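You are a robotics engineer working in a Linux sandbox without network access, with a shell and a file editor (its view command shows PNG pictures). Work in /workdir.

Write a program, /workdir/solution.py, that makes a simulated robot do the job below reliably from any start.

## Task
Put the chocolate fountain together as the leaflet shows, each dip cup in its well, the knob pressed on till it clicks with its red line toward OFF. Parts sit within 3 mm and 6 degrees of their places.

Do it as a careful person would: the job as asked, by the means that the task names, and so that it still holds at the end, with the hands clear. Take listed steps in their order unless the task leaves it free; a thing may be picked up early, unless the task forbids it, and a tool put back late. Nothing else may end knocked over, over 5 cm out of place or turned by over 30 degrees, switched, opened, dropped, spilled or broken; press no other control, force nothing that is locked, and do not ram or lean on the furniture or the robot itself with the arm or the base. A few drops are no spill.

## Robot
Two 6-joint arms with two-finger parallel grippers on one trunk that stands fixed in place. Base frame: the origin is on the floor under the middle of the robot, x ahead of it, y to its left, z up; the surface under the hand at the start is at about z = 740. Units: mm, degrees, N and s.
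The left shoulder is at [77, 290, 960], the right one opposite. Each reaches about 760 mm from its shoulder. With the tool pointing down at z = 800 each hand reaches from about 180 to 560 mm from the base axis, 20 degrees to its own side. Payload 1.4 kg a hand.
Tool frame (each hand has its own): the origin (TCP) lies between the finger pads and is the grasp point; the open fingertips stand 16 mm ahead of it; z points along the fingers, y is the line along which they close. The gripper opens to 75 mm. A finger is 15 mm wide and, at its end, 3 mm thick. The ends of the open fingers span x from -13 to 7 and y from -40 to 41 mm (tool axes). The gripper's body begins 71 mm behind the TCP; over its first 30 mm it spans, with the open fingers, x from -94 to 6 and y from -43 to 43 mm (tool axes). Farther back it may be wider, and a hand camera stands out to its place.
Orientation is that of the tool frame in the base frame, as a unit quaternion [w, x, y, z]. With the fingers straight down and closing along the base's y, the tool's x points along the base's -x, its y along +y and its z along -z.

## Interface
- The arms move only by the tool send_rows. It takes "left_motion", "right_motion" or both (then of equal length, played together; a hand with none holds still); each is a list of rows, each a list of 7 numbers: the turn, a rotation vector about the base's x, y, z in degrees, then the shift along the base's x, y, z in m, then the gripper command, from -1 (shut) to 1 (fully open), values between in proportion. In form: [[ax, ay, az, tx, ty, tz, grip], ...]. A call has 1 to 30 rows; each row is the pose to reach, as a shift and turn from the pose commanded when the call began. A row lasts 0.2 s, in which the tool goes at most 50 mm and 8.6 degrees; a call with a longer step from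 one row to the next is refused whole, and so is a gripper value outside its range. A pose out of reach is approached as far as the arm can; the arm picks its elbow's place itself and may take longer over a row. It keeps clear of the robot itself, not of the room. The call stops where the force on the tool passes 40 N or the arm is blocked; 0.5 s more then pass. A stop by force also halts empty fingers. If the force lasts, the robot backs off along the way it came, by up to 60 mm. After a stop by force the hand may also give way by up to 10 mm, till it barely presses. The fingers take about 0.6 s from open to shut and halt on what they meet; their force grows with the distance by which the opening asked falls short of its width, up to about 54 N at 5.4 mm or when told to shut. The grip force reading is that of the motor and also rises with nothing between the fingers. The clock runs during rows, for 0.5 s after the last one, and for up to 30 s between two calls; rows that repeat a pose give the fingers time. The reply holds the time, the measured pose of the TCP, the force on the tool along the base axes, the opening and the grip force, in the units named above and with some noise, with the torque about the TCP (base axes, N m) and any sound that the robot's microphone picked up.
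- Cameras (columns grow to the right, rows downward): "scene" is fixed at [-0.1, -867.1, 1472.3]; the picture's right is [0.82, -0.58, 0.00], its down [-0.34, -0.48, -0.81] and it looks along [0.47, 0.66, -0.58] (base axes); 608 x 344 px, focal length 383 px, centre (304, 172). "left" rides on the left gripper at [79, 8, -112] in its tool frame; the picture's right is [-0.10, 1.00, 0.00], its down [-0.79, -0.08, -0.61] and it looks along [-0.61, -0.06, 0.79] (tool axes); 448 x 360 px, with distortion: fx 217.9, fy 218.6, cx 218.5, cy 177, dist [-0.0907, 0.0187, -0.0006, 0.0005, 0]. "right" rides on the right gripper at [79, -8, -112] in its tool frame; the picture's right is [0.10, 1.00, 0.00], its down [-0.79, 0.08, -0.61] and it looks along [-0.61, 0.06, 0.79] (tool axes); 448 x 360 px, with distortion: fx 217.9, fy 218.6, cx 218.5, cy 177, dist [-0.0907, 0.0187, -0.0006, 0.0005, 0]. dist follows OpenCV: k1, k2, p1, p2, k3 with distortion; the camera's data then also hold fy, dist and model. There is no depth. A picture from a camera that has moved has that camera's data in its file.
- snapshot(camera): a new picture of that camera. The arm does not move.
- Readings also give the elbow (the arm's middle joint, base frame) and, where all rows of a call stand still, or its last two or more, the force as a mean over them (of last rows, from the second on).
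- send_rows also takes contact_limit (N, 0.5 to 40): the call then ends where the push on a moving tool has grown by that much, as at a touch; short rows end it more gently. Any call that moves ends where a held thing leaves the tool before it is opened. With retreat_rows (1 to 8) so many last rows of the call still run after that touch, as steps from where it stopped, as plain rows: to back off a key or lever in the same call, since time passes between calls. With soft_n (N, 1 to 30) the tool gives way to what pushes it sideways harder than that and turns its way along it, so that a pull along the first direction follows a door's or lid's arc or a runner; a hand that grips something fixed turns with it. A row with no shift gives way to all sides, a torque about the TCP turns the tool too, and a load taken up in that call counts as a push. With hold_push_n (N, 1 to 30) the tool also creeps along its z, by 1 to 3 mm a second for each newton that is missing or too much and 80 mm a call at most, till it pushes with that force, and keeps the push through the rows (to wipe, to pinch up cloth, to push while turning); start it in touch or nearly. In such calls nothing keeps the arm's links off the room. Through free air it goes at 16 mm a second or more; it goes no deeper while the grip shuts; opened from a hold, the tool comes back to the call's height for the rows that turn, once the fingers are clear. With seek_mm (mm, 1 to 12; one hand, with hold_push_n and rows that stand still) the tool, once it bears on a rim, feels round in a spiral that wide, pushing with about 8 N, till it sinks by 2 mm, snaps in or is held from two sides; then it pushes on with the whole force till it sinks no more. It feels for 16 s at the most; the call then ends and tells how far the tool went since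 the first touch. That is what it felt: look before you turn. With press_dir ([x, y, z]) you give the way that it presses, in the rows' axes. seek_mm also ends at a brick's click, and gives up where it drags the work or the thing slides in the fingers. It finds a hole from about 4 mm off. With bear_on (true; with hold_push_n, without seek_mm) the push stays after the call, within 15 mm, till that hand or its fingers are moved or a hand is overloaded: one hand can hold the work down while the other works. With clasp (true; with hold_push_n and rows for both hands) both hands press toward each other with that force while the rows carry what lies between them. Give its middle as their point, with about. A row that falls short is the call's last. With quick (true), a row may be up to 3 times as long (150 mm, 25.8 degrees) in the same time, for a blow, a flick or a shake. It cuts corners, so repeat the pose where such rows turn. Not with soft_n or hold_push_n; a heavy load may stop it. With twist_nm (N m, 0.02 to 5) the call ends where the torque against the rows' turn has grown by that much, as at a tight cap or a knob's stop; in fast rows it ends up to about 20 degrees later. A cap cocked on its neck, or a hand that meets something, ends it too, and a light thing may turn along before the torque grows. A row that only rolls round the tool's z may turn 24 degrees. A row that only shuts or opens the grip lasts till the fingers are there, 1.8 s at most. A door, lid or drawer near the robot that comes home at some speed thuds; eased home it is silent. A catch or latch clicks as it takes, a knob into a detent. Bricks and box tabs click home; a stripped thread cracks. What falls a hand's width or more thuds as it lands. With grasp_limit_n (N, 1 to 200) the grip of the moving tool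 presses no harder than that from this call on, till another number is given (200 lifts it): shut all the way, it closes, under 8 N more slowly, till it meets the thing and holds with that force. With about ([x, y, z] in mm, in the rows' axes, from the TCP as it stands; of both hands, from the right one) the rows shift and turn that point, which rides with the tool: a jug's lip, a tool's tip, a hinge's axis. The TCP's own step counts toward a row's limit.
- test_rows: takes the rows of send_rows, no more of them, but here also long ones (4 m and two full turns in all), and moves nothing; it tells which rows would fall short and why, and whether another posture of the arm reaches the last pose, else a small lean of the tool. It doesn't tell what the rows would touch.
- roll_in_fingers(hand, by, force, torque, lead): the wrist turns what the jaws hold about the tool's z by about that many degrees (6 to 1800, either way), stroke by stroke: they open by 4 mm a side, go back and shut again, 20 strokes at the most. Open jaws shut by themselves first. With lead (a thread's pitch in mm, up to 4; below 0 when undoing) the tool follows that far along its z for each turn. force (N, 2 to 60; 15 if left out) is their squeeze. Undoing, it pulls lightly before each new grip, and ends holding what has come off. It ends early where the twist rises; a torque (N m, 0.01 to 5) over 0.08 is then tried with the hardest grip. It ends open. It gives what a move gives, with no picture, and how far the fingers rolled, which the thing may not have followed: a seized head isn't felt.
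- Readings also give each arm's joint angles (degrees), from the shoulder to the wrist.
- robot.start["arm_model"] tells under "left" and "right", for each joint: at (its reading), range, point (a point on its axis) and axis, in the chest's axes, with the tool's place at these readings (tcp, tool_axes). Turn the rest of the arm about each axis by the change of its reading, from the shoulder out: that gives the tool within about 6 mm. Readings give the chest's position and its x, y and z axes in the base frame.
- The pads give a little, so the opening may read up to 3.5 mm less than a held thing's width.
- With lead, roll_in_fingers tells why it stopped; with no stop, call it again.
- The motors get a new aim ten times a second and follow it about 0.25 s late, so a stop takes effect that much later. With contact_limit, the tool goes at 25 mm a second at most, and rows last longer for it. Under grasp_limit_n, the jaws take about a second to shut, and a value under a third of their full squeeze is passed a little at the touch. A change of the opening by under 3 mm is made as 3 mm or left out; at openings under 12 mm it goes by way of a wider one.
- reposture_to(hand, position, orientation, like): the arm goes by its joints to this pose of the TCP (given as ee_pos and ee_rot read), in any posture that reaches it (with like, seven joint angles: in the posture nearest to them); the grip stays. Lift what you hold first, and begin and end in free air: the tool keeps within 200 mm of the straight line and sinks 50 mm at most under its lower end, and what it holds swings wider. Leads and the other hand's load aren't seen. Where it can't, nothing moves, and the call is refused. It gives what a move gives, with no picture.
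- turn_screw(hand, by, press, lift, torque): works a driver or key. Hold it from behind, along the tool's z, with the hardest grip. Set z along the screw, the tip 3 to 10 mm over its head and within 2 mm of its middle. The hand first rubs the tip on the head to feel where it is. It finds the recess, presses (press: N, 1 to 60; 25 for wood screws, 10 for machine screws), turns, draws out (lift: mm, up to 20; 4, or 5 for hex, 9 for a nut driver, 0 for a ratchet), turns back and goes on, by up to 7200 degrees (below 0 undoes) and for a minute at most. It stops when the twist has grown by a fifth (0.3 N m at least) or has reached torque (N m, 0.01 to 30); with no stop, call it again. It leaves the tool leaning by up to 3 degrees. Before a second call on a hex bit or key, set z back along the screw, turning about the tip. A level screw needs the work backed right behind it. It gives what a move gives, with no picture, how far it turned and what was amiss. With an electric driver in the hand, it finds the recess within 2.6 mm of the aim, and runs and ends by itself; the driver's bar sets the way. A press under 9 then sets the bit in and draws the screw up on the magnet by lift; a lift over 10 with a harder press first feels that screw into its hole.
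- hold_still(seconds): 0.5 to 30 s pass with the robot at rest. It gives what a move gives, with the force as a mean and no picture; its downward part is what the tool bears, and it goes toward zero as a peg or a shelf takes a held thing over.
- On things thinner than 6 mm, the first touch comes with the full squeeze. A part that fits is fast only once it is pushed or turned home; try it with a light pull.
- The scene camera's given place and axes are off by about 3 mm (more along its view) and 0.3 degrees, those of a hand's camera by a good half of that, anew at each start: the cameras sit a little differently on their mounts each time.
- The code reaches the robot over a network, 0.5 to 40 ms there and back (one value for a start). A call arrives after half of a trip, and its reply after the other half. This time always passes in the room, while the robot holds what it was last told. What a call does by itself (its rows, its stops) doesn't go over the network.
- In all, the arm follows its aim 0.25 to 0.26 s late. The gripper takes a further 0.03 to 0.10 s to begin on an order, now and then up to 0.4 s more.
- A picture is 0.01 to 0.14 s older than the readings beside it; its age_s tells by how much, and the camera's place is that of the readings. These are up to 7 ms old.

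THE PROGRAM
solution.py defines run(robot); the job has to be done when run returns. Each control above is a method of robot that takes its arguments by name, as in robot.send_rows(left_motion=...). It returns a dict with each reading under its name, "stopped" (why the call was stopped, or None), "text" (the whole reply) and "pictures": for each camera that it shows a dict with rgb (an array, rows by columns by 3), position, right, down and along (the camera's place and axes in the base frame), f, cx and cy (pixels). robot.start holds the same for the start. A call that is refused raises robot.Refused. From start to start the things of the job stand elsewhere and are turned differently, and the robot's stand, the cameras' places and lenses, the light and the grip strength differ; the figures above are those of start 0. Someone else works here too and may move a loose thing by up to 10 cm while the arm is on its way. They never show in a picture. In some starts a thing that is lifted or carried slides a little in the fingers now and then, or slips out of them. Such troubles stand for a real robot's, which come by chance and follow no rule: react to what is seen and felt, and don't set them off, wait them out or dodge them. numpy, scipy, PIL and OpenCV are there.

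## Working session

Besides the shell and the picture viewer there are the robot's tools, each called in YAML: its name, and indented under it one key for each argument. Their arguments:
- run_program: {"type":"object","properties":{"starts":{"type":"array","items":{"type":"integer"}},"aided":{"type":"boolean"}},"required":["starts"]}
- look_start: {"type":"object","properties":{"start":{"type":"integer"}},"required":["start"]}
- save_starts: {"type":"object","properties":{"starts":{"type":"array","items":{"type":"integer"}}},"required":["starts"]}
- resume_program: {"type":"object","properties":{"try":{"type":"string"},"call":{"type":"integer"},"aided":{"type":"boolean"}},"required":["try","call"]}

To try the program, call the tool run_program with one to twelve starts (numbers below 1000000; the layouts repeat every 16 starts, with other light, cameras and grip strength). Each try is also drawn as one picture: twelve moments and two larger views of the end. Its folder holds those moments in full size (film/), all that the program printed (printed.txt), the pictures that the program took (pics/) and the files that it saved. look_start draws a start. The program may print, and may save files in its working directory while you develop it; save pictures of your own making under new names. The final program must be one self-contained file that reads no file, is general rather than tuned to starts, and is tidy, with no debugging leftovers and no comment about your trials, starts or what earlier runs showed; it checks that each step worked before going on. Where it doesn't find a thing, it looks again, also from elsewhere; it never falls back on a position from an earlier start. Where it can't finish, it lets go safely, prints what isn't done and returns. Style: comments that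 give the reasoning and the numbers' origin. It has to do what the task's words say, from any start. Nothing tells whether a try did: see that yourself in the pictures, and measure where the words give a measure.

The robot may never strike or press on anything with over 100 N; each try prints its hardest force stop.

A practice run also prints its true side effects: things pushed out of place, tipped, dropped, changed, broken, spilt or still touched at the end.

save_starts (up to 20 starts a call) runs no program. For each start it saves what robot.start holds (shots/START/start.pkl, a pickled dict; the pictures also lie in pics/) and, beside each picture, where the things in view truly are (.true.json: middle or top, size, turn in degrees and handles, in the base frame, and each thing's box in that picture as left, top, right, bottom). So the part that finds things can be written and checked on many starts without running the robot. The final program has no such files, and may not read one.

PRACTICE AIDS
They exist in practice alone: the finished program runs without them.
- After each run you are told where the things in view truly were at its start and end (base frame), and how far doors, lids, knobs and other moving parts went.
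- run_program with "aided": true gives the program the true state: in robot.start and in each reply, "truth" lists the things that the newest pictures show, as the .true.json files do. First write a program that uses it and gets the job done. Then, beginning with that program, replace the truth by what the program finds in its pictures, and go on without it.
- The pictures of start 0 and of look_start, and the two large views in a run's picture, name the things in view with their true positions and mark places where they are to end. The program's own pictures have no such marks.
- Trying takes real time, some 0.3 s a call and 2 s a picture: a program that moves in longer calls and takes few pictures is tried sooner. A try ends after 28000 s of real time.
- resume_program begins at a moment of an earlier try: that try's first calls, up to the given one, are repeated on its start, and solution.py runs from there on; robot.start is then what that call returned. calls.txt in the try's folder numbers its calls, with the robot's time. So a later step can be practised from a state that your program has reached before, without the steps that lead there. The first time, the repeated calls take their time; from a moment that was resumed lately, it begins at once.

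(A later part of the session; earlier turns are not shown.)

```bash
cd /workdir; cat src/s4_world.py; sed -n 268,275p src/s8_job.py
```

```text
# --------------------------------------------------------------- estimator

class Thing:
    """A thing in the room. Its pose is `anchor`, nudged by its six numbers of the state.

    The anchor is given in its carrier's frame: the room (None), a hand's side or another thing.
    """

    def __init__(self, name, slot):
        self.name, self.kind, self.slot = name, KINDS[name], slot
        self.anchor = self.carrier = None
        self.mark = None  # of the knob: degrees from its own x to its red line


class Fit(dict):
    """For each side's picture and each thing in it: the length of its edges that fit, and of all (in 4 pixels)."""

    def length(self, which):
        return sum(total for pair, (_, total) in self.items() if which in pair)

    def share(self, which):
        """The share that fits, of a thing's edges or of those in a side's picture."""
        return sum(fitting for pair, (fitting, _) in self.items() if which in pair) / max(self.length(which), 1e-9)


class World:
    """One Kalman filter over the arms' errors and the poses of all things.

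    The hands are read up to a centimetre and some degrees from where they are,
    while the parts have about a millimetre of play. So each picture is matched
    edge by edge to the shapes above, which tells both where the things are and
    how the readings err.
    """

    FOOT_DOUBT = (7.0, 1.0)    # mm and degrees by which an arm's foot may differ from the model
    LINK_DOUBT = (2.0, 0.7)    # the same for each link
    JOINT_DOUBT = 3.0          # degrees by which a joint's zero may be off
    SAG_DOUBT = 2.0            # degrees a pitch joint gives under an arm reaching 500 mm
    MOUNT_DOUBT = (1.5, 0.25)  # the hand camera's mount
    REST_DOUBT = (0.7, 0.2)    # what the model leaves over; it changes with the posture
    EDGE_DOUBT = 1.0           # pixels, for an edge point with no other within 4 pixels
    JOINT_AXES = (2, 1, 1, 1, 2, 0)

    def __init__(self, chains, mounts, names):
        self.chains, self.mounts = chains, mounts
        self.q = dict.fromkeys(SIDES, np.zeros(6))  # the joint readings now, and at the last look
        self.looked = self.q.copy()
        doubts = []

        def slot(values):
            doubts.extend(values)
            return np.arange(len(doubts) - len(values), len(doubts))

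        link_doubts = np.tile(np.repeat(self.LINK_DOUBT, 3), (7, 1))
        link_doubts[0] = np.repeat(self.FOOT_DOUBT, 3)
        link_doubts[np.arange(1, 7), np.add(self.JOINT_AXES, 3)] = self.JOINT_DOUBT
        self.links = {side: np.array([slot(row) for row in link_doubts]) for side in SIDES}
        self.sag = {side: slot([self.SAG_DOUBT] * 3) for side in SIDES}
        self.mount = {side: slot(np.repeat(self.MOUNT_DOUBT, 3)) for side in SIDES}
        self.rest = {side: slot(np.repeat(self.REST_DOUBT, 3)) for side in SIDES}
        self.things = [Thing(name, slot(np.zeros(6))) for name in names]
        self.state, self.spread = np.zeros(len(doubts)), np.diag(np.square(doubts))

    def __getitem__(self, name):
        return next(thing for thing in self.things if thing.name == name)

    def known(self):
        return [thing for thing in self.things if thing.anchor is not None]

    def put(self, thing, anchor, doubt, carrier=None):
        """Start a thing's estimate afresh."""
        thing.anchor, thing.carrier = anchor, carrier
        self.state[thing.slot] = self.spread[thing.slot] = self.spread[:, thing.slot] = 0.0
        self.loosen(thing.slot, doubt)

    def loosen(self, slot, doubt):
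        """Add doubt: for each number of the slot, or along each row of a matrix."""
        ways = np.diag(doubt) if np.ndim(doubt) == 1 else doubt
        self.spread[np.ix_(slot, slot)] += ways.T @ ways

    def fading(self, side, q):
        """The share of the last look's leftover error that holds at these joint angles: it fades over some 20 degrees."""
        return np.exp(-np.linalg.norm(q - self.looked[side]) / 20.0)

    def note_look(self, side):
        slot, kept = self.rest[side], self.fading(side, self.q[side])
        self.state[slot] *= kept
        self.spread[slot] *= kept
        self.spread[:, slot] *= kept
        self.loosen(slot, np.repeat(self.REST_DOUBT, 3) * np.sqrt(1 - kept**2))
        self.looked[side] = self.q[side]

    # Each frame comes with its effect: the twist it makes for a change of the state.

    def nudge(self, pose, effect, slot, share=1.0):
        pose, effect = pose.nudged(share * self.state[slot]), effect.copy()
        effect[:, slot] += share * pose.leverage()
        return pose, effect

    def link_frames(self, side, q):
        """Where the links truly are at these readings, and the load on each pitch joint."""
        chain = self.chains[side]
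        slopes = np.radians(np.cumsum(q[1:4]) - [90.0, 90.0 + chain.STRAIGHT, 90.0])
        spans = np.cos(slopes) * [chain.UPPER, chain.FORE, chain.WRIST + 60.0]  # out to the hand's mass
        loads = np.cumsum(spans[::-1])[::-1] / 500.0
        errors = self.state[self.links[side]]
        errors[2:5, 4] += loads * self.state[self.sag[side]]
        return chain.frames(q, errors), loads

    def joints_for(self, side, pose, rounds=3):
        """The joint readings at which the hand truly has this pose."""
        chain = self.chains[side]
        q = chain.solve(pose)
        for _ in range(rounds):
            true = self.link_frames(side, q)[0][-1].nudged(self.fading(side, q) * self.state[self.rest[side]])
            q = chain.solve(pose @ true.inverse() @ chain.pose(q))
        return q

    def hand_frame(self, side, q=None):
        q = self.q[side] if q is None else q
        frames, loads = self.link_frames(side, q)
        effect = np.zeros((6, len(self.state)))
        for frame, slot in zip(frames, self.links[side]):
            effect[:, slot] = frame.leverage()
        effect[:, self.sag[side]] = effect[:, self.links[side][2:5, 4]] * loads
        return self.nudge(frames[-1], effect, self.rest[side], self.fading(side, q))

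    def camera_frame(self, side, q=None):
        hand, effect = self.hand_frame(side, q)
        return self.nudge(hand @ self.mounts[side], effect, self.mount[side])

    def frame(self, thing):
        if thing.carrier is None:
            return self.nudge(thing.anchor, np.zeros((6, len(self.state))), thing.slot)
        pose, effect = self.hand_frame(thing.carrier) if thing.carrier in SIDES else self.frame(thing.carrier)
        return self.nudge(pose @ thing.anchor, effect, thing.slot)

    def pose(self, thing):
        return self.frame(thing)[0]

    def hand(self, side):
        return self.hand_frame(side)[0]

    def camera(self, picture):
        return self.camera_frame(picture.side, picture.q)[0]

    def solids(self, without=()):
        """Every known thing's solids with their poses."""
        poses = [(thing, self.pose(thing)) for thing in self.known() if thing not in without]
        return [(solid, pose @ solid.pose) for thing, pose in poses for solid in thing.kind.solids]

    def hidden(self, points, eye, solids):
        rays, hidden = unit(eye - points), np.zeros(len(points), bool)
        for solid, pose in solids:
            hidden |= solid.hides(pose.to_local(points), rays @ pose.R)
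        return hidden

    def visible_edges(self, picture, things):
        """For each thing, the edge points that the picture should show and their steps, in its frame."""
        camera, solids, edges = self.camera(picture), self.solids(), {}
        for thing in things:
            if thing.name == "leaflet":  # its print has too many false edges; it is only kept clear of
                continue
            pose = self.pose(thing)
            lines = [(solid.pose.to_world(points), steps @ solid.pose.R.T) for solid in thing.kind.solids
                     for points, steps in solid.edges((pose @ solid.pose).to_local(camera.p))]
            points, steps = (np.vstack(part) for part in zip(*lines))
            keep = picture.shows(picture.project(camera, pose.to_world(points)))
            keep[keep] = ~self.hidden(pose.to_world(points[keep]), camera.p, solids)
            if keep.sum() >= 8:
                edges[thing] = points[keep], steps[keep]
        return edges

    def drawn(self, picture, thing, points, steps):
        """Where a thing's edge points lie in the picture, their normals, and how much edge each stands for."""
        camera, pose = self.camera(picture), self.pose(thing)
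        pixels = picture.project(camera, pose.to_world(points))
        strides = picture.project(camera, pose.to_world(points + steps)) - pixels
        return pixels, unit(strides[:, ::-1] * [-1, 1]), np.minimum(np.linalg.norm(strides, axis=1) / 4.0, 1.0)

    def pixel_rows(self, picture, thing, points, normals):
        """How far each of the thing's points moves along its normal in the picture, per unit of the state."""
        (camera, camera_effect), (pose, effect) = self.camera_frame(picture.side, picture.q), self.frame(thing)
        points = pose.to_world(points)
        moves = picture.project(camera, points + 0.01 * np.eye(3)[:, None]) - picture.project(camera, points)
        gradient = (moves * normals).sum(-1).T / 0.01
        return np.c_[gradient, np.radians(np.cross(points, gradient))] @ (effect - camera_effect)

    def weigh_in(self, prior, rows, misses, weights, tolerance):
        """Set the state from the prior and these measurements, with outliers weighed down.

        Returns the spread that goes with it.
        """
        misses, trust = misses + rows @ (self.state - prior), weights
        for softness in (4.0, 2.0, 1.0, 1.0):
            trust = weights / (1 + ((misses - rows @ (self.state - prior)) / (softness * tolerance))**2)
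            spread = np.linalg.solve(np.eye(len(prior)) + self.spread @ (rows.T * trust) @ rows, self.spread)
            self.state = prior + spread @ rows.T @ (trust * misses)
        return (spread + spread.T) / 2

    def match(self, pictures, things, rough=False, start=None):
        """Fit the state to the edges of these things, in one picture or one from each hand.

        A rough fit goes by their outlines against the table alone, and reaches three times as far.
        With a start, a state that is known to be near, only the edges next to that are taken.
        """
        self.q.update({picture.side: picture.q for picture in pictures})
        for side in SIDES:
            self.note_look(side)
        prior, spread, fit = self.state.copy(), self.spread, Fit()
        self.state = prior if start is None else start
        edges = [(picture, *seen) for picture in pictures for seen in self.visible_edges(picture, things).items()]
        scale, most = 3.0 if rough else 1.0, 7.0 if start is None else 3.0
        for least in (3.0, 2.0, 1.5, 1.5) if edges else ():
            found = []
            for picture, thing, (points, steps) in edges:
                pixels, normals, lengths = self.drawn(picture, thing, points, steps)
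                rows = self.pixel_rows(picture, thing, points, normals)
                reach = np.clip(2.5 * np.sqrt(np.abs(((rows @ spread) * rows).sum(1))), least * scale, most * scale)
                misses, clear = (picture.find_outline(thing.kind.colour, pixels, normals, reach) if rough
                                 else picture.find_edges(pixels, normals, reach))
                fit[picture.side, thing] = lengths @ ((np.abs(misses) < scale) * np.minimum(2.5 * clear, 1)), lengths.sum()
                found.append((rows, misses, clear * lengths / (scale * self.EDGE_DOUBT)**2))
            spread = self.weigh_in(prior, *(np.concatenate(part) for part in zip(*found)), 0.6 * scale)
        self.spread = spread
        return fit

    def search(self, pictures, things, slot, ways):
        """The state, changed in this slot by up to about twice these ways, that best lays the edges along the pictures' grain.

        Random changes are tried, and then more like the best of them, on an ever less blurred grain.
        """
        state, pixels = self.state, []
        for picture in pictures:
            edges, drawings = self.visible_edges(picture, things), []
            for way in (*ways, np.zeros(6)):
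                self.state = state.copy()
                self.state[slot] += way
                drawings.append([np.concatenate(part) for part in
                                 zip(*(self.drawn(picture, thing, *edges[thing]) for thing in edges))])
            if edges:
                at, normals, lengths = drawings.pop()
                doubled = (normals @ [1, 1j])**2 * lengths
                pixels.append((picture, at, np.array([drawing[0] - at for drawing in drawings]), np.c_[doubled.real, doubled.imag]))
        rng, best = np.random.default_rng(0), np.vstack([np.eye(len(ways)), -np.eye(len(ways))]) * np.sqrt(len(ways))
        for blur in (4.0, 4.0, 3.0, 2.0, 1.5, 1.0, 1.0):
            tries = rng.multivariate_normal(best.mean(0), np.cov(best.T) + 0.003 * np.eye(len(ways)), 500)
            scores = -0.1 * (tries**2).sum(1)
            for picture, at, moves, wanted in pixels:
                grain = cv2.GaussianBlur(picture.grain, (0, 0), blur) * np.sqrt(blur)
                scores += (lookup(grain, at + np.tensordot(tries, moves, 1)) * wanted).sum((1, 2))
            best = tries[np.argsort(-scores)[:40]]
        self.state, state = state, state.copy()
        state[slot] += best[0] @ ways
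        return state

    def track(self, pictures, suspects):
        """Match all things, and where that goes badly, see whether something has jumped.

        The suspects are sides, whose arms may err more than was thought, and things that may
        have shifted, each with the ways in which it can. A jump has to fit clearly better.
        """
        self.q.update({picture.side: picture.q for picture in pictures})
        for side in SIDES:
            self.note_look(side)
        prior = self.state.copy(), self.spread.copy()
        fit = self.match(pictures, self.known())
        for suspect, ways in suspects:
            if fit.length(suspect) < 6 or fit.share(suspect) > 0.75:
                continue
            slot = self.rest[suspect] if suspect in SIDES else suspect.slot
            shown = [picture for picture in pictures if picture.side == suspect or suspect not in SIDES]
            start = self.search(shown, [thing for thing in self.known() if suspect in (thing, thing.carrier, *SIDES)], slot, ways)
            kept, (self.state, self.spread) = (self.state, self.spread), (array.copy() for array in prior)
            self.loosen(slot, ways)
            loosened = self.state.copy(), self.spread.copy()
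            other = self.match(pictures, self.known(), start=start)
            print("  jump?", getattr(suspect, "name", suspect), "%.2f -> %.2f of %.0f" % (fit.share(suspect), other.share(suspect), fit.length(suspect)), (self.state - kept[0])[slot])  #dbg
            if other.share(suspect) > max(0.5, fit.share(suspect) + 0.08 + 1.5 / fit.length(suspect)):
                print("  JUMP")  #dbg
                fit, prior = other, loosened
            else:
                self.state, self.spread = kept
        return fit

    def refit(self, pictures, thing, anchors, doubt):
        """Start a thing afresh from each anchor and keep the best fit. Returns the share of edges that fit."""
        before, fits = (self.state, self.spread), []
        for anchor in anchors:
            self.state, self.spread = (array.copy() for array in before)
            self.put(thing, anchor, doubt, thing.carrier)
            fits.append((self.match(pictures, [thing]).share(thing), anchor, self.state, self.spread))
        share, thing.anchor, self.state, self.spread = max(fits, key=lambda fit: fit[0])
        return share

    def local(self, thing):
        """The thing's pose in its carrier's frame."""
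        return thing.anchor.nudged(self.state[thing.slot])

    def grip_doubt(self, part):
        """The ways in which a held part can slide between the pads or swing about their line, each by about 1 mm."""
        x, y, z = self.local(part).R  # the tool's axes in the part's frame
        # The knob is too small for its lean to be seen well, and the auger's foot is far from the fingers.
        turns = np.array([y, np.cross(y, UP) / 3]) / (30.0 if part.kind.radius > 15 else 200.0)
        return np.block([[np.array([x, y / 4, z]), np.zeros((3, 3))],
                         [np.cross(part.kind.grip_height * UP, turns), np.degrees(turns)]])
        return chosen

    # ---- handling

    def gripping(self, part, side):
        """Whether the jaws stand at the part's width. The pads give by up to 3.5 mm."""
        return -5.5 < self.arms.gap(side) - part.kind.width < 3.0
```

```bash
cd /workdir; cat src/s6_plan.py; cat src/s2_shapes.py
```

```text
# ---------------------------------------------------------------- planning

GRIP_POINT = np.array([3.0, 0.0, 10.0])  # a part's axis goes through here, near the fingers' ends
AMPLE = 25.0                             # mm of room that is enough
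BARRED, HOPELESS = 1e3, 1e6              # costs of a pose that is just impossible, and far from possible
TILTS = np.arange(0, 91, 5)
HEADINGS = np.arange(0, 360, 10)
# Places in the tool frame that the camera sees well: ahead of the fingers, and beside them.
VIEW_SPOTS = np.array([(45, 0, 60), (45, 0, 110), (45, 0, 160), (20, 85, 50), (20, -85, 50), (10, 110, 100), (10, -110, 100)])
# The table; the kitchen counter that overhangs its far edge; the robot's platform, and the
# arms' feet and the pole on it (as test_rows tells them).
FURNITURE = [(block, block.pose) for block in (Block((1000, 2000, 40), Pose([650, 0, TABLE_Z - 40])),
                                               Block((600, 2000, 80), Pose([1060, 0, 1070])),
                                               Block((320, 980, 280), Pose([0, 0, 600])),
                                               Block((240, 720, 170), Pose([0, 0, 880])))]


# Where a part is taken or left: with the fingers so far open, and going so far straight up.
Site = collections.namedtuple("Site", "kind place gap lift")


@functools.lru_cache(maxsize=None)
def hand_balls(gap):
    """Balls (x, y, z in the tool frame, and radius) that cover the hand and its camera."""
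    fingers = np.vstack([finger_points(gap, 1), finger_points(gap, -1)])
    rail = [(x, y * max(31, gap / 2 + 13), z, 15) for x in np.linspace(-6, -81, 5)
            for y in np.linspace(-1, 1, 5) for z in (-75, -92)]
    motor = [(-44, 0, -120, 38), (-44, 0, -160, 42)]
    camera = [(15, 0, -130, 14), (40, 0, -128, 13), (62, 0, -125, 13), (86, 8, -121, 17), (86, -8, -121, 17)]
    return np.vstack([np.c_[fingers, np.zeros(len(fingers))], rail, motor, camera])


def load_balls(kind, pose):
    """Points on a carried part that has this pose in the tool frame."""
    lines = [solid.pose.to_world(line[0][::3]) for solid in kind.solids for line in solid.edges(np.array([1e4, 0, 0]))]
    points = pose.to_world(np.vstack(lines))
    return np.c_[points, np.full(len(points), 2.0)]


def grasp_pose(kind, place, heading, tilt):
    axes = tool_axes(heading, tilt)
    return Pose(place + kind.grip_height * UP - axes @ GRIP_POINT, axes)


def hover_pose(grasp):
    """Back from a grasp, where the fingers are clear of the part and the camera sees all of it."""
    return grasp.shifted(-60 * grasp.R[:, 2] - 50 * grasp.R[2, 2] * UP)


def taking_gap(kind):
    return min(kind.width + 20, 75)


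def leaving_gap(kind):
    return kind.width + 12


class Planner:
    """Chooses grasps and ways that are in reach and clear of what the world holds now."""

    def __init__(self, world, without=(), other_arm=None, other_postures=()):
        self.world = world
        self.solids = world.solids(without) + FURNITURE
        for q in (world.q[other_arm], *other_postures) if other_arm else ():
            # The robot itself stops an arm 40 to 60 mm short of the other.
            arm = Balls(self.arm_balls(other_arm, q, hand_balls(50)) + [0, 0, 0, 55])
            self.solids.append((arm, arm.pose))
        self.origins = np.array([pose.p for _, pose in self.solids])
        self.bounds = np.array([solid.bound for solid, _ in self.solids])

    def arm_balls(self, side, q, balls):
        """The hand's balls in the room, and some more for the forearm and wrist."""
        frames = self.world.link_frames(side, q)[0]
        links = np.vstack([np.linspace(frames[3].p, frames[4].p, 6), frames[5].p])
        return np.c_[np.vstack([frames[-1].to_world(balls[:, :3]), links]), np.r_[balls[:, 3], [45.0] * 7]]

    def gaps(self, side, q, balls):
        """The arm's distance from each solid, up to AMPLE."""
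        balls = self.arm_balls(side, q, balls)
        centres, radii = balls[:, :3], balls[:, 3]
        near = cdist(self.origins, centres) - self.bounds[:, None] - radii < AMPLE
        gaps = np.full(len(self.solids), AMPLE)
        for index in np.flatnonzero(near.any(1)):
            (solid, pose), some = self.solids[index], near[index]
            gaps[index] = (solid.distance(pose.to_local(centres[some])) - radii[some]).min(initial=AMPLE)
        return gaps

    def pose_cost(self, side, poses, balls):
        """Grows as the arm nears a joint's limit or a solid in any of these poses.

        It is over BARRED where the arm can't be, and still tells by how much, so that a search finds its way out.
        """
        chain, margin, slack, gaps = self.world.chains[side], 99.0, 45.0, AMPLE
        for pose in poses:
            if chain.margin(chain.solve(pose)) < -40:  # more than the arm's errors can make up for
                return HOPELESS
            q = self.world.joints_for(side, pose, rounds=2)
            margin, slack = min(margin, chain.margin(q)), min(slack, chain.slack(q))
            if margin < -20:
                return HOPELESS
            gaps = np.minimum(gaps, self.gaps(side, q, balls))
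            lack = max(0.0, -margin) / 2 + max(0.0, -gaps.min())
            if lack > 12:
                return HOPELESS
        tight = np.maximum(0.0, 6 - np.r_[margin, gaps])
        return (max(0.0, 22 - margin)**2 / 45 + (45 - slack)**2 / 100 + ((AMPLE - gaps)**2).sum() / AMPLE + 3 * tight @ tight
                + BARRED * (lack > 0) * (1 + lack))

    def site_cost(self, site, side, grasp):
        """The cost of taking or leaving a part at this site, with the hand in this pose."""
        swing = wrap(bearing(grasp.R[:, 1]) - 90 - bearing(site.place - self.world.chains[side].foot))
        hover = hover_pose(grasp)
        poses = grasp, hover, grasp.shifted(site.lift * UP), grasp.shifted((hover.p - grasp.p) / 2)
        return self.pose_cost(side, poses, hand_balls(site.gap)) + abs(swing) / 30

    def grasp_cost(self, site, side, tilt, heading):
        least, best, most = site.kind.tilts
        if abs(wrap(heading - bearing(site.place - self.world.chains[side].foot))) > 100 - 0.6 * tilt or not least <= tilt <= most:
            return HOPELESS
        return self.site_cost(site, side, grasp_pose(site.kind, site.place, heading, tilt)) + ((tilt - best) / 15)**2

    def grasp_costs(self, site):
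        """The same by side, tilt and heading."""
        return np.array([[[self.grasp_cost(site, side, tilt, heading) for heading in HEADINGS]
                          for tilt in TILTS] for side in SIDES])

    def polish(self, sites, side, angles, rigid):
        """The cost, tilt and two headings of the best way between two sites that is near these angles.

        If rigid, the headings keep their difference.
        """
        def cost(angles):
            return sum(self.grasp_cost(site, side, angles[0], heading) for site, heading in zip(sites, angles[1:]))

        ways = np.array([(1, 0, 0), (0, 2, 2)] if rigid else [(1, 0, 0), (0, 2, 0), (0, 0, 2)], float)
        fit = minimize(lambda steps: cost(angles + steps @ ways), np.zeros(len(ways)), method="Nelder-Mead",
                       options={"initial_simplex": 2 * np.eye(len(ways) + 1)[:, 1:], "maxfev": 70, "xatol": 0.1, "fatol": 0.1})
        return fit.fun, *(angles + fit.x @ ways)

    def viewpoints(self, side, target, balls):
        """Poses, the best first, from which the hand's camera has a near view of the target."""
        found = []
        for tilt, swing, spot in itertools.product(range(5, 81, 15), range(-75, 76, 15), VIEW_SPOTS):
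            axes = tool_axes(bearing(target - self.world.chains[side].foot) + swing, tilt)
            pose = Pose(target - axes @ spot, axes)
            cost = self.pose_cost(side, [pose], balls)
            if cost < BARRED:
                found.append((cost + np.linalg.norm(spot - self.world.mounts[side].p) / 20, pose))
        return sorted(found, key=lambda offer: offer[0])

    def sweep(self, side, start, goal):
        """Poses from start to goal in even steps of distance, heading and height from the arm's foot."""
        foot = self.world.chains[side].foot
        ends = np.array([(np.hypot(*(pose.p - foot)[:2]), bearing(pose.p - foot), pose.p[2]) for pose in (start, goal)])
        first, last = about_z(-ends[0, 1]) @ start.R, about_z(-ends[1, 1]) @ goal.R
        length = max(np.linalg.norm(goal.p - start.p) / 25, np.linalg.norm(start.twist_to(goal)[3:]) / 6)
        poses = []
        for share in np.linspace(0, 1, int(length) + 2)[1:]:
            radius, heading, height = ends[0] + share * (ends[1] - ends[0])
            poses.append(Pose(foot * [1, 1, 0] + about_z(heading) @ [radius, 0, height],
                              about_z(heading) @ turn(share * turn_vector(last @ first.T)) @ first))
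        return poses

    def raised(self, side, pose, height, radius):
        """The pose taken up to this height and in to this radius, or as near to it as is in reach."""
        chain = self.world.chains[side]
        offset = (pose.p - chain.foot) * [1, 1, 0]
        for change in (0, -10, -20, 20, -35, -50, 50, -75, -100, 100, -140, -180):
            out = unit(offset) * (min(np.linalg.norm(offset), radius) + change)
            via = Pose(chain.foot * [1, 1, 0] + out + max(height, pose.p[2]) * UP, pose.R)
            if chain.margin(self.world.joints_for(side, via)) > 2:
                return via
        return pose

    def route(self, side, goal, balls):
        """Legs (lists of joint angles) to the goal: up, across and down. None if no way is clear.

        The way across is over the height of all loose parts, as one may have been moved unseen.
        """
        start, chain = self.world.hand(side), self.world.chains[side]
        lowest = min((balls[:, :3] @ pose.R[2] - balls[:, 3]).min() for pose in (start, goal))
        floor = TABLE_Z + 75 - lowest if np.linalg.norm((goal.p - start.p)[:2]) > 60 else 0.0
        at_ends = np.minimum(*(self.gaps(side, self.world.joints_for(side, pose), balls) for pose in (start, goal)))
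        wanted, best, least_lack = np.minimum(at_ends - 3, 22.0), None, 12.0
        base, rng = max(floor, min(start.p[2], goal.p[2])), np.random.default_rng(0)
        # The plain ways come first; then the same again and again, with random swerves at both ends.
        for swerve, rise, radius in itertools.product(range(12), (0, 40, 90, 150, 220, 300), (999, 450, 340)):
            swerves = rng.normal(size=(2, 6)) * [40, 40, 0, 0, 0, 15] * min(swerve, 1)
            stops = [start, *(self.raised(side, pose.twisted(twist), base + rise, radius)
                              for pose, twist in zip((start, goal), swerves)), goal]
            sweeps = [self.sweep(side, a, b) for a, b in zip(stops, stops[1:]) if np.linalg.norm(a.twist_to(b)) > 0.5]
            lack = 0.0
            for pose in itertools.chain(*sweeps):
                q = self.world.joints_for(side, pose)
                gaps = self.gaps(side, q, balls)
                lack = max(lack, (wanted - gaps).max())
                if lack >= least_lack or chain.margin(q) < -3 or (gaps < np.minimum(wanted, 5)).any():
                    break
            else:
                best, least_lack = sweeps, lack
            if best is not None and least_lack <= 2 * swerve:
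                return [[self.world.joints_for(side, pose) for pose in sweep] for sweep in best]
        return None


def pair_costs(take, leave):
    """For each turn of the part (in steps of HEADINGS), the cost of the best way to carry it over."""
    return np.array([(take + np.roll(leave, -step, axis=2)).min() for step in range(len(HEADINGS))])


def best_pair(take, leave, step):
    """The side of the best way with that turn, and its tilt and headings for taking and leaving."""
    total = take + np.roll(leave, -step, axis=2)
    side, tilt, heading = np.unravel_index(total.argmin(), total.shape)
    return SIDES[side], np.array([TILTS[tilt], HEADINGS[heading], HEADINGS[heading] + HEADINGS[step]], float)


# ------------------------------------------------------------------ shapes

class Lathe:
    """A solid of revolution about z.

    Its section is a run of (radius, height, shows) corners that goes up the
    inside and down the outside; a corner that shows is seen as a ring.
    """

    def __init__(self, corners, place=(0, 0, 0)):
        corners = np.array(corners, float)
        self.pose = Pose(place)
        self.corners, self.rings = corners[:, :2], corners[corners[:, 2] > 0, :2]
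        self.start, self.end = self.corners[:-1], self.corners[1:].copy()
        self.end[self.end[:, 1] == self.start[:, 1], 1] -= 0.01  # a flat face is a very flat cone
        self.slope = (self.end[:, 0] - self.start[:, 0]) / (self.end[:, 1] - self.start[:, 1])
        self.low = np.minimum(self.start[:, 1], self.end[:, 1])
        self.high = np.maximum(self.start[:, 1], self.end[:, 1])
        self.bound = np.hypot(*self.corners.T).max()

    def edges(self, eye):
        """Points on the rings and on the outline seen from eye, and the step from each to the next."""
        lines = []
        for radius, height in self.rings:
            angles = np.linspace(0, 2 * np.pi, int(np.clip(1.6 * radius, 16, 56)), endpoint=False)
            out = np.c_[np.cos(angles), np.sin(angles), 0 * angles] * radius
            lines.append((out + height * UP, np.cross(UP, out) * angles[1]))
        for start, end, slope in zip(self.start, self.end, self.slope):
            grazing = (start[0] + slope * (eye[2] - start[1])) / np.hypot(*eye[:2])
            if start[1] - end[1] > 4 and abs(grazing) < 0.95:
                for angle in np.arctan2(eye[1], eye[0]) + np.arccos(grazing) * np.array([1, -1]):
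                    axes = np.array([[np.cos(angle), np.sin(angle), 0], UP])
                    lines.append(line_points(start @ axes, end @ axes, 3.0))
        return lines

    def hides(self, points, rays):
        """Whether the ray from each point meets the solid (a quadratic for each cone)."""
        radius = self.start[:, 0] + self.slope * (points[:, 2:] - self.start[:, 1])
        growth = self.slope * rays[:, 2:]
        a = (rays[:, :2]**2).sum(1, keepdims=True) - growth**2 + 1e-12
        b = (points[:, :2] * rays[:, :2]).sum(1, keepdims=True) - radius * growth
        square = b**2 - a * ((points[:, :2]**2).sum(1, keepdims=True) - radius**2)
        way = (-b + np.sqrt(np.abs(square)) * np.array([1, -1])[:, None, None]) / a
        height = points[:, 2:] + way * rays[:, 2:]
        return ((square > 0) & (way > 2.0) & (height >= self.low) & (height <= self.high)).any((0, 2))

    def distance(self, points):
        """Each point's distance from the surface; below 0 within its outside."""
        offsets = np.c_[np.hypot(points[:, 0], points[:, 1]), points[:, 2]][:, None] - self.start
        sides = self.end - self.start
        shares = (offsets[..., 0] * sides[:, 0] + offsets[..., 1] * sides[:, 1]) / (sides**2).sum(1)
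        gaps = np.hypot(*(offsets - shares.clip(0, 1)[..., None] * sides).T).min(0, initial=np.inf)
        within = ((points[:, 2:] > self.low) & (points[:, 2:] < self.high)
                  & (offsets[..., 0] < self.slope * offsets[..., 1])).any(1)
        return np.where(within, -gaps, gaps)


class Block:
    """A box that stands on the origin of its frame."""

    def __init__(self, size, pose=None):
        self.size = np.array(size, float)
        self.pose = (pose or Pose([0, 0, 0])) @ Pose(UP * self.size / 2)
        self.bound = np.linalg.norm(self.size) / 2

    def edges(self, eye):
        corners = np.array(list(itertools.product((-0.5, 0.5), repeat=3))) * self.size
        return [line_points(a, b, 10.0) for a, b in itertools.combinations(corners, 2)
                if (a != b).sum() == 1 and np.linalg.norm(a - b) > 20]

    def hides(self, points, rays):
        ways = (self.size / 2 * np.array([1, -1])[:, None, None] - points) / (rays + 1e-12)
        return ways.max(0).min(1) > np.maximum(ways.min(0).max(1), 0.0) + 1.0

    def distance(self, points):
        beyond = np.abs(points) - self.size / 2
        return np.linalg.norm(beyond.clip(0), axis=1) + beyond.max(1).clip(None, 0)


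class Balls:
    """Balls (x, y, z and radius) that are only to be kept clear of."""

    def __init__(self, balls):
        self.pose = Pose(balls[:, :3].mean(0))
        self.centres, self.radii = balls[:, :3] - self.pose.p, balls[:, 3]
        self.bound = (np.linalg.norm(self.centres, axis=1) + self.radii).max()

    def edges(self, eye):
        return []

    def hides(self, points, rays):
        return np.zeros(len(points), bool)

    def distance(self, points):
        return (cdist(points, self.centres) - self.radii).min(1)


def line_points(start, end, spacing):
    count = max(2, int(np.linalg.norm(end - start) / spacing))
    step = (end - start) / count
    return start + (np.arange(count)[:, None] + 0.5) * step, np.tile(step, (count, 1))


class Kind:
    """What a thing looks like, and how it is held: by this width, at this height, with the hand so tilted.

    Tilts are the least, the best and the most. At about 25 degrees the camera has its best
    view of a held part and its seat; at 10 a push goes straight through the soft wrist.
    """

    def __init__(self, colour, solids, width=None, grip_height=None, tilts=(0, 25, 65)):
        self.colour, self.solids = colour, solids
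        self.width, self.grip_height, self.tilts = width, grip_height, tilts
        points = np.vstack([solid.pose.to_world(line[0]) for solid in solids
                            for line in solid.edges(np.array([1e4, 0, 0]))])
        self.radius, self.height = np.hypot(*points[:, :2].T).max(), points[:, 2].max()


# The sizes (mm) were measured in close pictures from the hand cameras.
SPIGOT = 8.0                          # each part of the tower sinks this far over the one below
PLATE = (170.0, 320.0, 26.0)          # base frame of the fountain: x points away from the knob
HOUSING_X, HOUSING_TOP = 17.6, 74.0
SHAFT_X = -67.0
WELLS = {"teal cup": (40.0, 118.2), "pink cup": (-40.0, 118.2),    # the leaflet's FROM ABOVE
         "purple cup": (40.0, -118.2), "yellow cup": (-40.0, -118.2)}
IN_HOLDER = (0.0, 0.0, 8.0)           # where the auger's foot stands in its holder
LEAFLET_LEAN = 27.0
RED_LINE_Z = 17.6                     # over the knob's foot


def tube(height, *below):
    """The tower's tube, with its spigot on top and these corners under its shoulder."""
    shoulder = height - SPIGOT
    return Lathe([(12.2, 0, 0), (12.2, height, 1), (16.4, height - 0.2, 1), (16.4, shoulder, 1),
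                  (21, shoulder, 1), *below])


def tier(radius):
    return Kind("pale", [tube(32, (21, 10.7, 1), (radius, 1.6, 1), (radius, 0, 0))], 42, 21)


def cup(colour):
    section = [(0, 3, 0), (19.5, 3, 0), (22.8, 44.6, 0), (23.6, 45.6, 1), (24.9, 44.5, 0), (21.3, 0, 1)]
    return Kind(colour, [Lathe(section)], 48, 36)


KINDS = {
    "base": Kind("dark", [
        Block(PLATE),
        Lathe([(12, 50, 0), (12, HOUSING_TOP, 1), (16.6, HOUSING_TOP, 1), (16.6, 66, 1), (49.6, 66, 1),
               (56.5, 53.5, 1), (56.5, 36.6, 1), (56.5, 26, 0)], (HOUSING_X, 0, 0)),
        Lathe([(0, 36, 0), (3, 36, 0), (3, 26, 0)], (SHAFT_X, 0, 0)),
        *[Lathe([(22.4, PLATE[2], 1)], (x, y, 0)) for x, y in WELLS.values()]]),
    "leaflet": Kind("pale", [Block((1, 420, 297), Pose([0, 0, 0], turn([0, LEAFLET_LEAN, 0])))]),
    "holder": Kind("wood", [Block((80, 80, 8)), Block((44, 44, 52), Pose([0, 0, 8]))]),
    "knob": Kind("pale", [Lathe([(0, 17.4, 0), (9.6, 17.4, 1), (10.9, 15.2, 1), (11.4, 0, 1)])], 22, 13, (0, 10, 65)),
    "basin": Kind("pale", [tube(58, (21, 2.6, 1)),
                           Lathe([(21, 2, 0), (54, 2, 0), (71.1, 33, 1), (75.5, 33, 1), (56, 0, 0)])],
                  42, 44),
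    "long sleeve": Kind("dark", [tube(44, (21, 0, 1))], 42, 24),
    "short sleeve": Kind("pale", [tube(30, (21, 0, 1))], 42, 16),
    "large tier": tier(56), "medium tier": tier(46), "small tier": tier(36),
    "crown": Kind("dark", [Lathe([(6.5, 13, 0), (6.5, 16, 1), (18, 16, 1), (25, 26, 1), (27, 26, 1),
                                  (26.5, 15, 1), (21, 15, 0), (21, 0, 1)])], 54, 21),
    "auger": Kind("pale", [Lathe([(0, 233, 0), (6, 233, 1), (6, 5, 0), (10.4, 5, 1), (10.4, 0, 0)]),
                           Balls(np.array([(0, 0, z, 12) for z in range(15, 195, 10)]))],  # its thin flights
                  12, 224, (60, 70, 90)),
    **{name: cup(name.split()[0]) for name in WELLS},
}


def finger_points(gap, side):
    """Points on one finger, a wedge, in the tool frame; its outline is from the other hand's camera."""
    points = []
    for z in (16, 8, 0, -10, -20, -30, -40, -51, -62):
        back, thickness = (np.interp(-z, (-16, 0, 40, 62), values) for values in ((-3, -13, -55, -94), (3, 6, 19, 27)))
        points += [(x, side * (gap / 2 + y), z) for x in np.linspace(7, back, int((39 - back) / 16))
                   for y in (0, thickness)]
    return np.array(points)
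```

```bash
cd /workdir; cat src/s1_kin.py; cat src/s3_picture.py; cat dev/z12.py
```

```text
import collections
import functools
import itertools

import cv2
import numpy as np
from numpy.lib.stride_tricks import sliding_window_view
from scipy.optimize import minimize
from scipy.spatial.distance import cdist
from scipy.spatial.transform import Rotation

TABLE_Z = 740.0
UP = np.array([0.0, 0.0, 1.0])
SIDES = ("left", "right")


# ---------------------------------------------------------------- geometry

def turn(vector):
    """Rotation matrix of a rotation vector in degrees."""
    return cv2.Rodrigues(np.radians(np.asarray(vector, float)))[0]


def turn_vector(matrix):
    return Rotation.from_matrix(matrix).as_rotvec(degrees=True)


def about_z(angle):
    return turn([0.0, 0.0, angle])


def wrap(angle):
    return (angle + 180.0) % 360.0 - 180.0


def bearing(vector):
    return float(np.degrees(np.arctan2(vector[1], vector[0])))


def unit(vectors):
    return vectors / (np.linalg.norm(vectors, axis=-1, keepdims=True) + 1e-12)


class Pose:
    """A frame: origin p in mm, axes as the columns of R."""

    def __init__(self, p, R=None):
        self.p = np.array(p, float)
        self.R = np.eye(3) if R is None else np.array(R, float)

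    def __matmul__(self, other):
        return Pose(self.p + self.R @ other.p, self.R @ other.R)

    def inverse(self):
        return Pose(-self.R.T @ self.p, self.R.T)

    def to_world(self, points):
        return np.asarray(points, float) @ self.R.T + self.p

    def to_local(self, points):
        return (np.asarray(points, float) - self.p) @ self.R

    def shifted(self, shift):
        return Pose(self.p + shift, self.R)

    def twisted(self, twist):
        """Shifted by twist[:3] and turned by twist[3:] about its own origin."""
        return Pose(self.p + twist[:3], turn(twist[3:]) @ self.R)

    def twist_to(self, other):
        return np.r_[other.p - self.p, turn_vector(other.R @ self.R.T)]

    def nudged(self, twist):
        """Like twisted, for a twist given in this frame's own axes."""
        return self @ Pose(twist[:3], turn(twist[3:]))

    def leverage(self):
        """Maps a small nudge of this frame to a twist about the base's origin."""
        arm = np.radians(np.cross(self.p, self.R.T).T)
        return np.block([[self.R, arm], [np.zeros((3, 3)), self.R]])

    def lean(self):
        return float(np.degrees(np.arccos(np.clip(self.R[2, 2], -1.0, 1.0))))


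def tool_axes(heading, tilt):
    """Jaws level, fingers tilted from straight down toward the heading."""
    return about_z(heading) @ turn([0.0, -tilt, 0.0]) @ np.diag([-1.0, 1.0, -1.0])


# -------------------------------------------------------------- kinematics

class Chain:
    """One arm's kinematics. Lengths and joint ranges are those of arm_model.

    The angles are: heading of the arm's plane, shoulder, elbow and wrist
    pitch (as the robot reads them), side swing and roll of the wrist.
    """

    SHOULDER, UPPER, FORE, WRIST, HAND, TCP_OFFSET = 20.0, 264.0, 252.3, 73.9, 166.4, 44.0
    STRAIGHT = 13.76  # elbow reading at which upper arm and forearm are in line
    LOW = np.array([-140.0, -88.0, 18.0, -88.0, -88.0, -118.0])  # a straighter elbow steers poorly
    HIGH = np.array([140.0, 118.0, 175.0, 88.0, 88.0, 118.0])

    def __init__(self, foot):
        self.foot = np.array(foot, float)

    def frames(self, q, errors=None):
        """The foot's frame, the frame after each joint, and the TCP's pose.

        errors holds a nudge for each of the first seven.
        """
        steps = ((self.foot, [0, 0, 0]),
                 ([0, 0, 0], [0, 0, q[0]]),
                 ([self.SHOULDER, 0, 0], [0, q[1] - 90.0, 0]),
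                 ([self.UPPER, 0, 0], [0, q[2] - self.STRAIGHT, 0]),
                 ([self.FORE, 0, 0], [0, q[3] + self.STRAIGHT, 0]),
                 ([self.WRIST, 0, 0], [0, 0, q[4]]),
                 ([0, 0, 0], [q[5], 0, 0]))
        frame, frames = Pose([0, 0, 0]), []
        for link, (shift, rotation) in enumerate(steps):
            frame = frame @ Pose(shift, turn(rotation))
            if errors is not None:
                frame = frame.nudged(errors[link])
            frames.append(frame)
        tool = Pose([self.HAND, 0, -self.TCP_OFFSET], [[0, 0, 1], [0, 1, 0], [-1, 0, 0]])
        return frames + [frame @ tool]

    def pose(self, q):
        return self.frames(q)[-1]

    def solve(self, pose):
        """Elbow-up joint angles for a TCP pose. The farther it is out of reach, the more the elbow is overbent."""
        wrist = pose.to_world([-self.TCP_OFFSET, 0.0, -self.HAND]) - self.foot
        heading = bearing(wrist)
        axes = about_z(-heading) @ pose.R
        pitch = np.degrees(np.arctan2(-axes[2, 2], axes[0, 2]))
        swing = np.degrees(np.arcsin(np.clip(axes[1, 2], -1.0, 1.0)))
        jaws = about_z(-swing) @ turn([0.0, -pitch, 0.0]) @ axes[:, 1]
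        roll = np.degrees(np.arctan2(jaws[2], jaws[1]))
        out = np.hypot(*wrist[:2]) - self.SHOULDER - self.WRIST * np.cos(np.radians(pitch))
        rise = wrist[2] + self.WRIST * np.sin(np.radians(pitch))
        cosine = (out**2 + rise**2 - self.UPPER**2 - self.FORE**2) / (2 * self.UPPER * self.FORE)
        bend = np.arccos(max(cosine, -1.0)) if cosine < 1.0 else -np.arccosh(cosine)
        lift = np.arctan2(rise, out) + np.arctan2(self.FORE * np.sin(bend),
                                                  self.UPPER + self.FORE * np.cos(bend))
        shoulder, elbow = 90.0 - np.degrees(lift), np.degrees(bend) + self.STRAIGHT
        return np.array([heading, shoulder, elbow, pitch + 90.0 - shoulder - elbow, swing, roll])

    def slack(self, q):
        """How much farther out (mm) the wrist can go."""
        return (self.UPPER + self.FORE) * (1 - np.cos(np.radians(max(q[2] - self.STRAIGHT, 0.0) / 2)))

    def margin(self, q):
        """Degrees left to the nearest joint limit."""
        return float(np.minimum(q - self.LOW, self.HIGH - q).min())


# ---------------------------------------------------------------- pictures

# Logarithms of red/green, blue/green and brightness, less those of the table top, which takes
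# out the light and each camera's cast: mean and spread, as sampled on the things themselves.
COLOURS = {"table": ((0.0, 0.0, -0.05), (0.05, 0.05, 0.35)),
           "pale": ((0.19, 0.13, 0.1), (0.06, 0.07, 0.5)),
           "dark": ((0.5, -0.01, -1.0), (0.12, 0.09, 0.4)),
           "wood": ((0.36, -0.18, 0.0), (0.06, 0.07, 0.3)),
           "teal": ((-0.8, 0.23, -0.7), (0.25, 0.07, 0.6)),
           "pink": ((0.76, 0.45, -0.2), (0.18, 0.09, 0.6)),
           "purple": ((0.47, 0.87, -0.7), (0.1, 0.16, 0.6)),
           "yellow": ((0.39, -1.05, -0.5), (0.1, 0.25, 0.6))}
LABELS = {colour: label for label, colour in enumerate(COLOURS)}
TABLE, UNSEEN = LABELS["table"], -1


class Picture:
    """A hand camera's picture, with the joint angles at which it was taken."""

    def __init__(self, data, side, q, gap, mount):
        self.side, self.q, self.rgb = side, q, data["rgb"]
        self.focal = np.array([data["f"], data.get("fy", data["f"])])
        self.centre = np.array([data["cx"], data["cy"]]) - 0.5  # pixel middles are whole numbers here
        self.lens = data.get("dist", np.zeros(5))
        self.tone = cv2.GaussianBlur(self.rgb.astype(np.float32), (0, 0), 0.7)
        self.free = np.zeros(self.rgb.shape[:2], np.uint8)  # 1 where it shows neither its border nor a gripper
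        self.free[4:-4, 4:-4] = 1
        self.blank_hand(mount, gap)
        logs = np.log(cv2.GaussianBlur(self.rgb.astype(np.float32), (0, 0), 0.8) + 10)
        self.hue = logs @ np.array([[1, 0, 1 / 3], [-1, -1, 1 / 3], [0, 1, 1 / 3]], np.float32)
        self.labels = None

    def label(self, table_hue):
        """Give each pixel its likeliest colour."""
        costs = [(((self.hue - table_hue - mean) / spread)**2 + 2 * np.log(spread)).sum(-1)
                 for mean, spread in np.array(list(COLOURS.values()), np.float32)]
        self.labels = np.where(self.free, np.argmin(costs, axis=0), UNSEEN).astype(np.int8)

    def labels_at(self, camera, points):
        return lookup(self.labels, self.project(camera, points))

    def project(self, camera, points):
        x, y, z = np.moveaxis(camera.to_local(points), -1, 0)
        z = np.maximum(z, np.hypot(x, y) / 2.5 + 1e-6)  # what lies beside or behind lands outside the picture
        x, y = x / z, y / z
        k1, k2, p1, p2, k3 = self.lens
        square = x * x + y * y
        gain = 1 + square * (k1 + square * (k2 + square * k3)) + 2 * (p2 * x + p1 * y)
        return np.stack([(x * gain + square * p2) * self.focal[0] + self.centre[0],
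                         (y * gain + square * p1) * self.focal[1] + self.centre[1]], -1)

    def blank_hand(self, camera, gap):
        """Mark what a gripper covers as unseen. `camera` is this picture's, in that gripper's tool frame."""
        cover = np.zeros_like(self.free)
        rail = np.array(list(itertools.product((7, -94), (-45, 45), (-60, -100))))
        for corners in (finger_points(gap, 1), finger_points(gap, -1), rail):
            if camera.to_local(corners)[:, 2].max() > 0:
                cv2.fillConvexPoly(cover, cv2.convexHull(np.round(self.project(camera, corners)).astype(np.int32)), 1)
        self.free[cv2.dilate(cover, np.ones((7, 7), np.uint8)) > 0] = 0

    def shows(self, pixels):
        return lookup(self.free, pixels) > 0

    def find_edges(self, pixels, normals, reach):
        """How far along each normal the nearest clear edge lies, and how clear it is (0 to 1)."""
        offsets = np.arange(-np.ceil(reach.max()) - 1, np.ceil(reach.max()) + 1.1, 0.25)
        across = (pixels[:, None] + normals[:, None] * offsets[:, None]).astype(np.float32)
        along = (normals[:, None, ::-1] * [-1, 1]).astype(np.float32)
        profile = sum(cv2.remap(self.tone, across + step * along, None, cv2.INTER_CUBIC,
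                                borderMode=cv2.BORDER_REPLICATE) for step in (-1, 0, 1)) / 3
        profile /= profile.mean(1, keepdims=True) / 2 + 60  # the offset keeps the grain of dark areas from counting
        slope = np.linalg.norm(profile[:, 4:] - profile[:, :-4], axis=-1)
        before, here, after, offsets = slope[:, :-2], slope[:, 1:-1], slope[:, 2:], offsets[3:-3]
        peaks = here * ((here >= before) & (here > after) & (np.abs(offsets) <= reach[:, None]))
        best = np.arange(len(pixels)), (peaks * np.exp(-1.4 * (offsets / reach[:, None])**2)).argmax(1)
        bend = np.minimum(before[best] - 2 * here[best] + after[best], -1e-9)
        between = np.clip(0.5 * (before[best] - after[best]) / bend, -1, 1)
        return offsets[best[1]] + 0.25 * between, np.clip((peaks[best] - 0.025) / 0.1, 0, 1)

    def grain(self):
        """The direction across the edges at each pixel, as a complex number of twice that angle; 0 where it is plain."""
        tone = np.log(self.tone + 30)
        slope = cv2.Sobel(tone, -1, 1, 0) + 1j * cv2.Sobel(tone, -1, 0, 1)
        grain = self.free * (slope**2).sum(-1) / ((np.abs(slope)**2).sum(-1) + 0.1)
        return np.dstack([grain.real, grain.imag]).astype(np.float32)

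    def find_outline(self, colour, pixels, normals, reach):
        """Like find_edges, but only for a thing's outline against the table, which can be told from far off."""
        outward = np.where(((pixels - pixels.mean(0)) * normals).sum(1) < 0, -1.0, 1.0)[:, None]
        normals, offsets = normals * outward, np.arange(-24.0, 25.0)
        outermost = (pixels @ normals.T).max(0) - (pixels * normals).sum(1) < 1.0
        labels = lookup(self.labels, pixels[:, None] + normals[:, None] * offsets[:, None])
        inside, outside = (sliding_window_view(labels == LABELS[name], 4, axis=1).mean(2) for name in (colour, "table"))
        steps, offsets = inside[:, :-5] * outside[:, 5:], offsets[4:-4]
        best = np.arange(len(pixels)), (steps * np.exp(-0.2 * (offsets / reach[:, None])**2)
                                        * (np.abs(offsets) <= reach[:, None])).argmax(1)
        return offsets[best[1]] * outward[:, 0], (steps[best] > 0.5) * outermost


def lookup(image, pixels):
    """The image's values at these pixels; outside it, those of its border."""
    index = (pixels + 0.5).astype(np.int32)
    return image[index[..., 1].clip(0, image.shape[0] - 1), index[..., 0].clip(0, image.shape[1] - 1)]
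from lib import *
o=[];names=[]
for d in sorted(glob.glob('../runs/008*')+glob.glob('../runs/009*'))+sorted(glob.glob('../runs/029*')):
    j=json.load(open(d+'/pics/000_scene.json')) if glob.glob(d+'/pics/000_scene.json') else pickle.load(open(d+'/calls.pkl','rb'))[0][2]['pictures']['scene']
    im=cv2.imread(d+'/pics/000_scene.png');cam=campose(j)
    G=np.stack(np.meshgrid(np.arange(900,500,-2.),np.arange(700,-700,-7.),[1095.],indexing='ij'),-1)[:,:,0]
    l=cam.to_local(G);u=(l[...,:2]/l[...,2:]*j['f']+[j['cx'],j['cy']]-.5).astype(np.float32)
    r=cv2.remap(im,u,None,cv2.INTER_LINEAR)
    for x in(800,700,600):r[(900-x)//2,::4]=(0,0,255)
    o.append(r);names.append(d.split('start')[1]+' %d'%cam.p[2])
mont(o,'../v/a.png',8,1,names)
```

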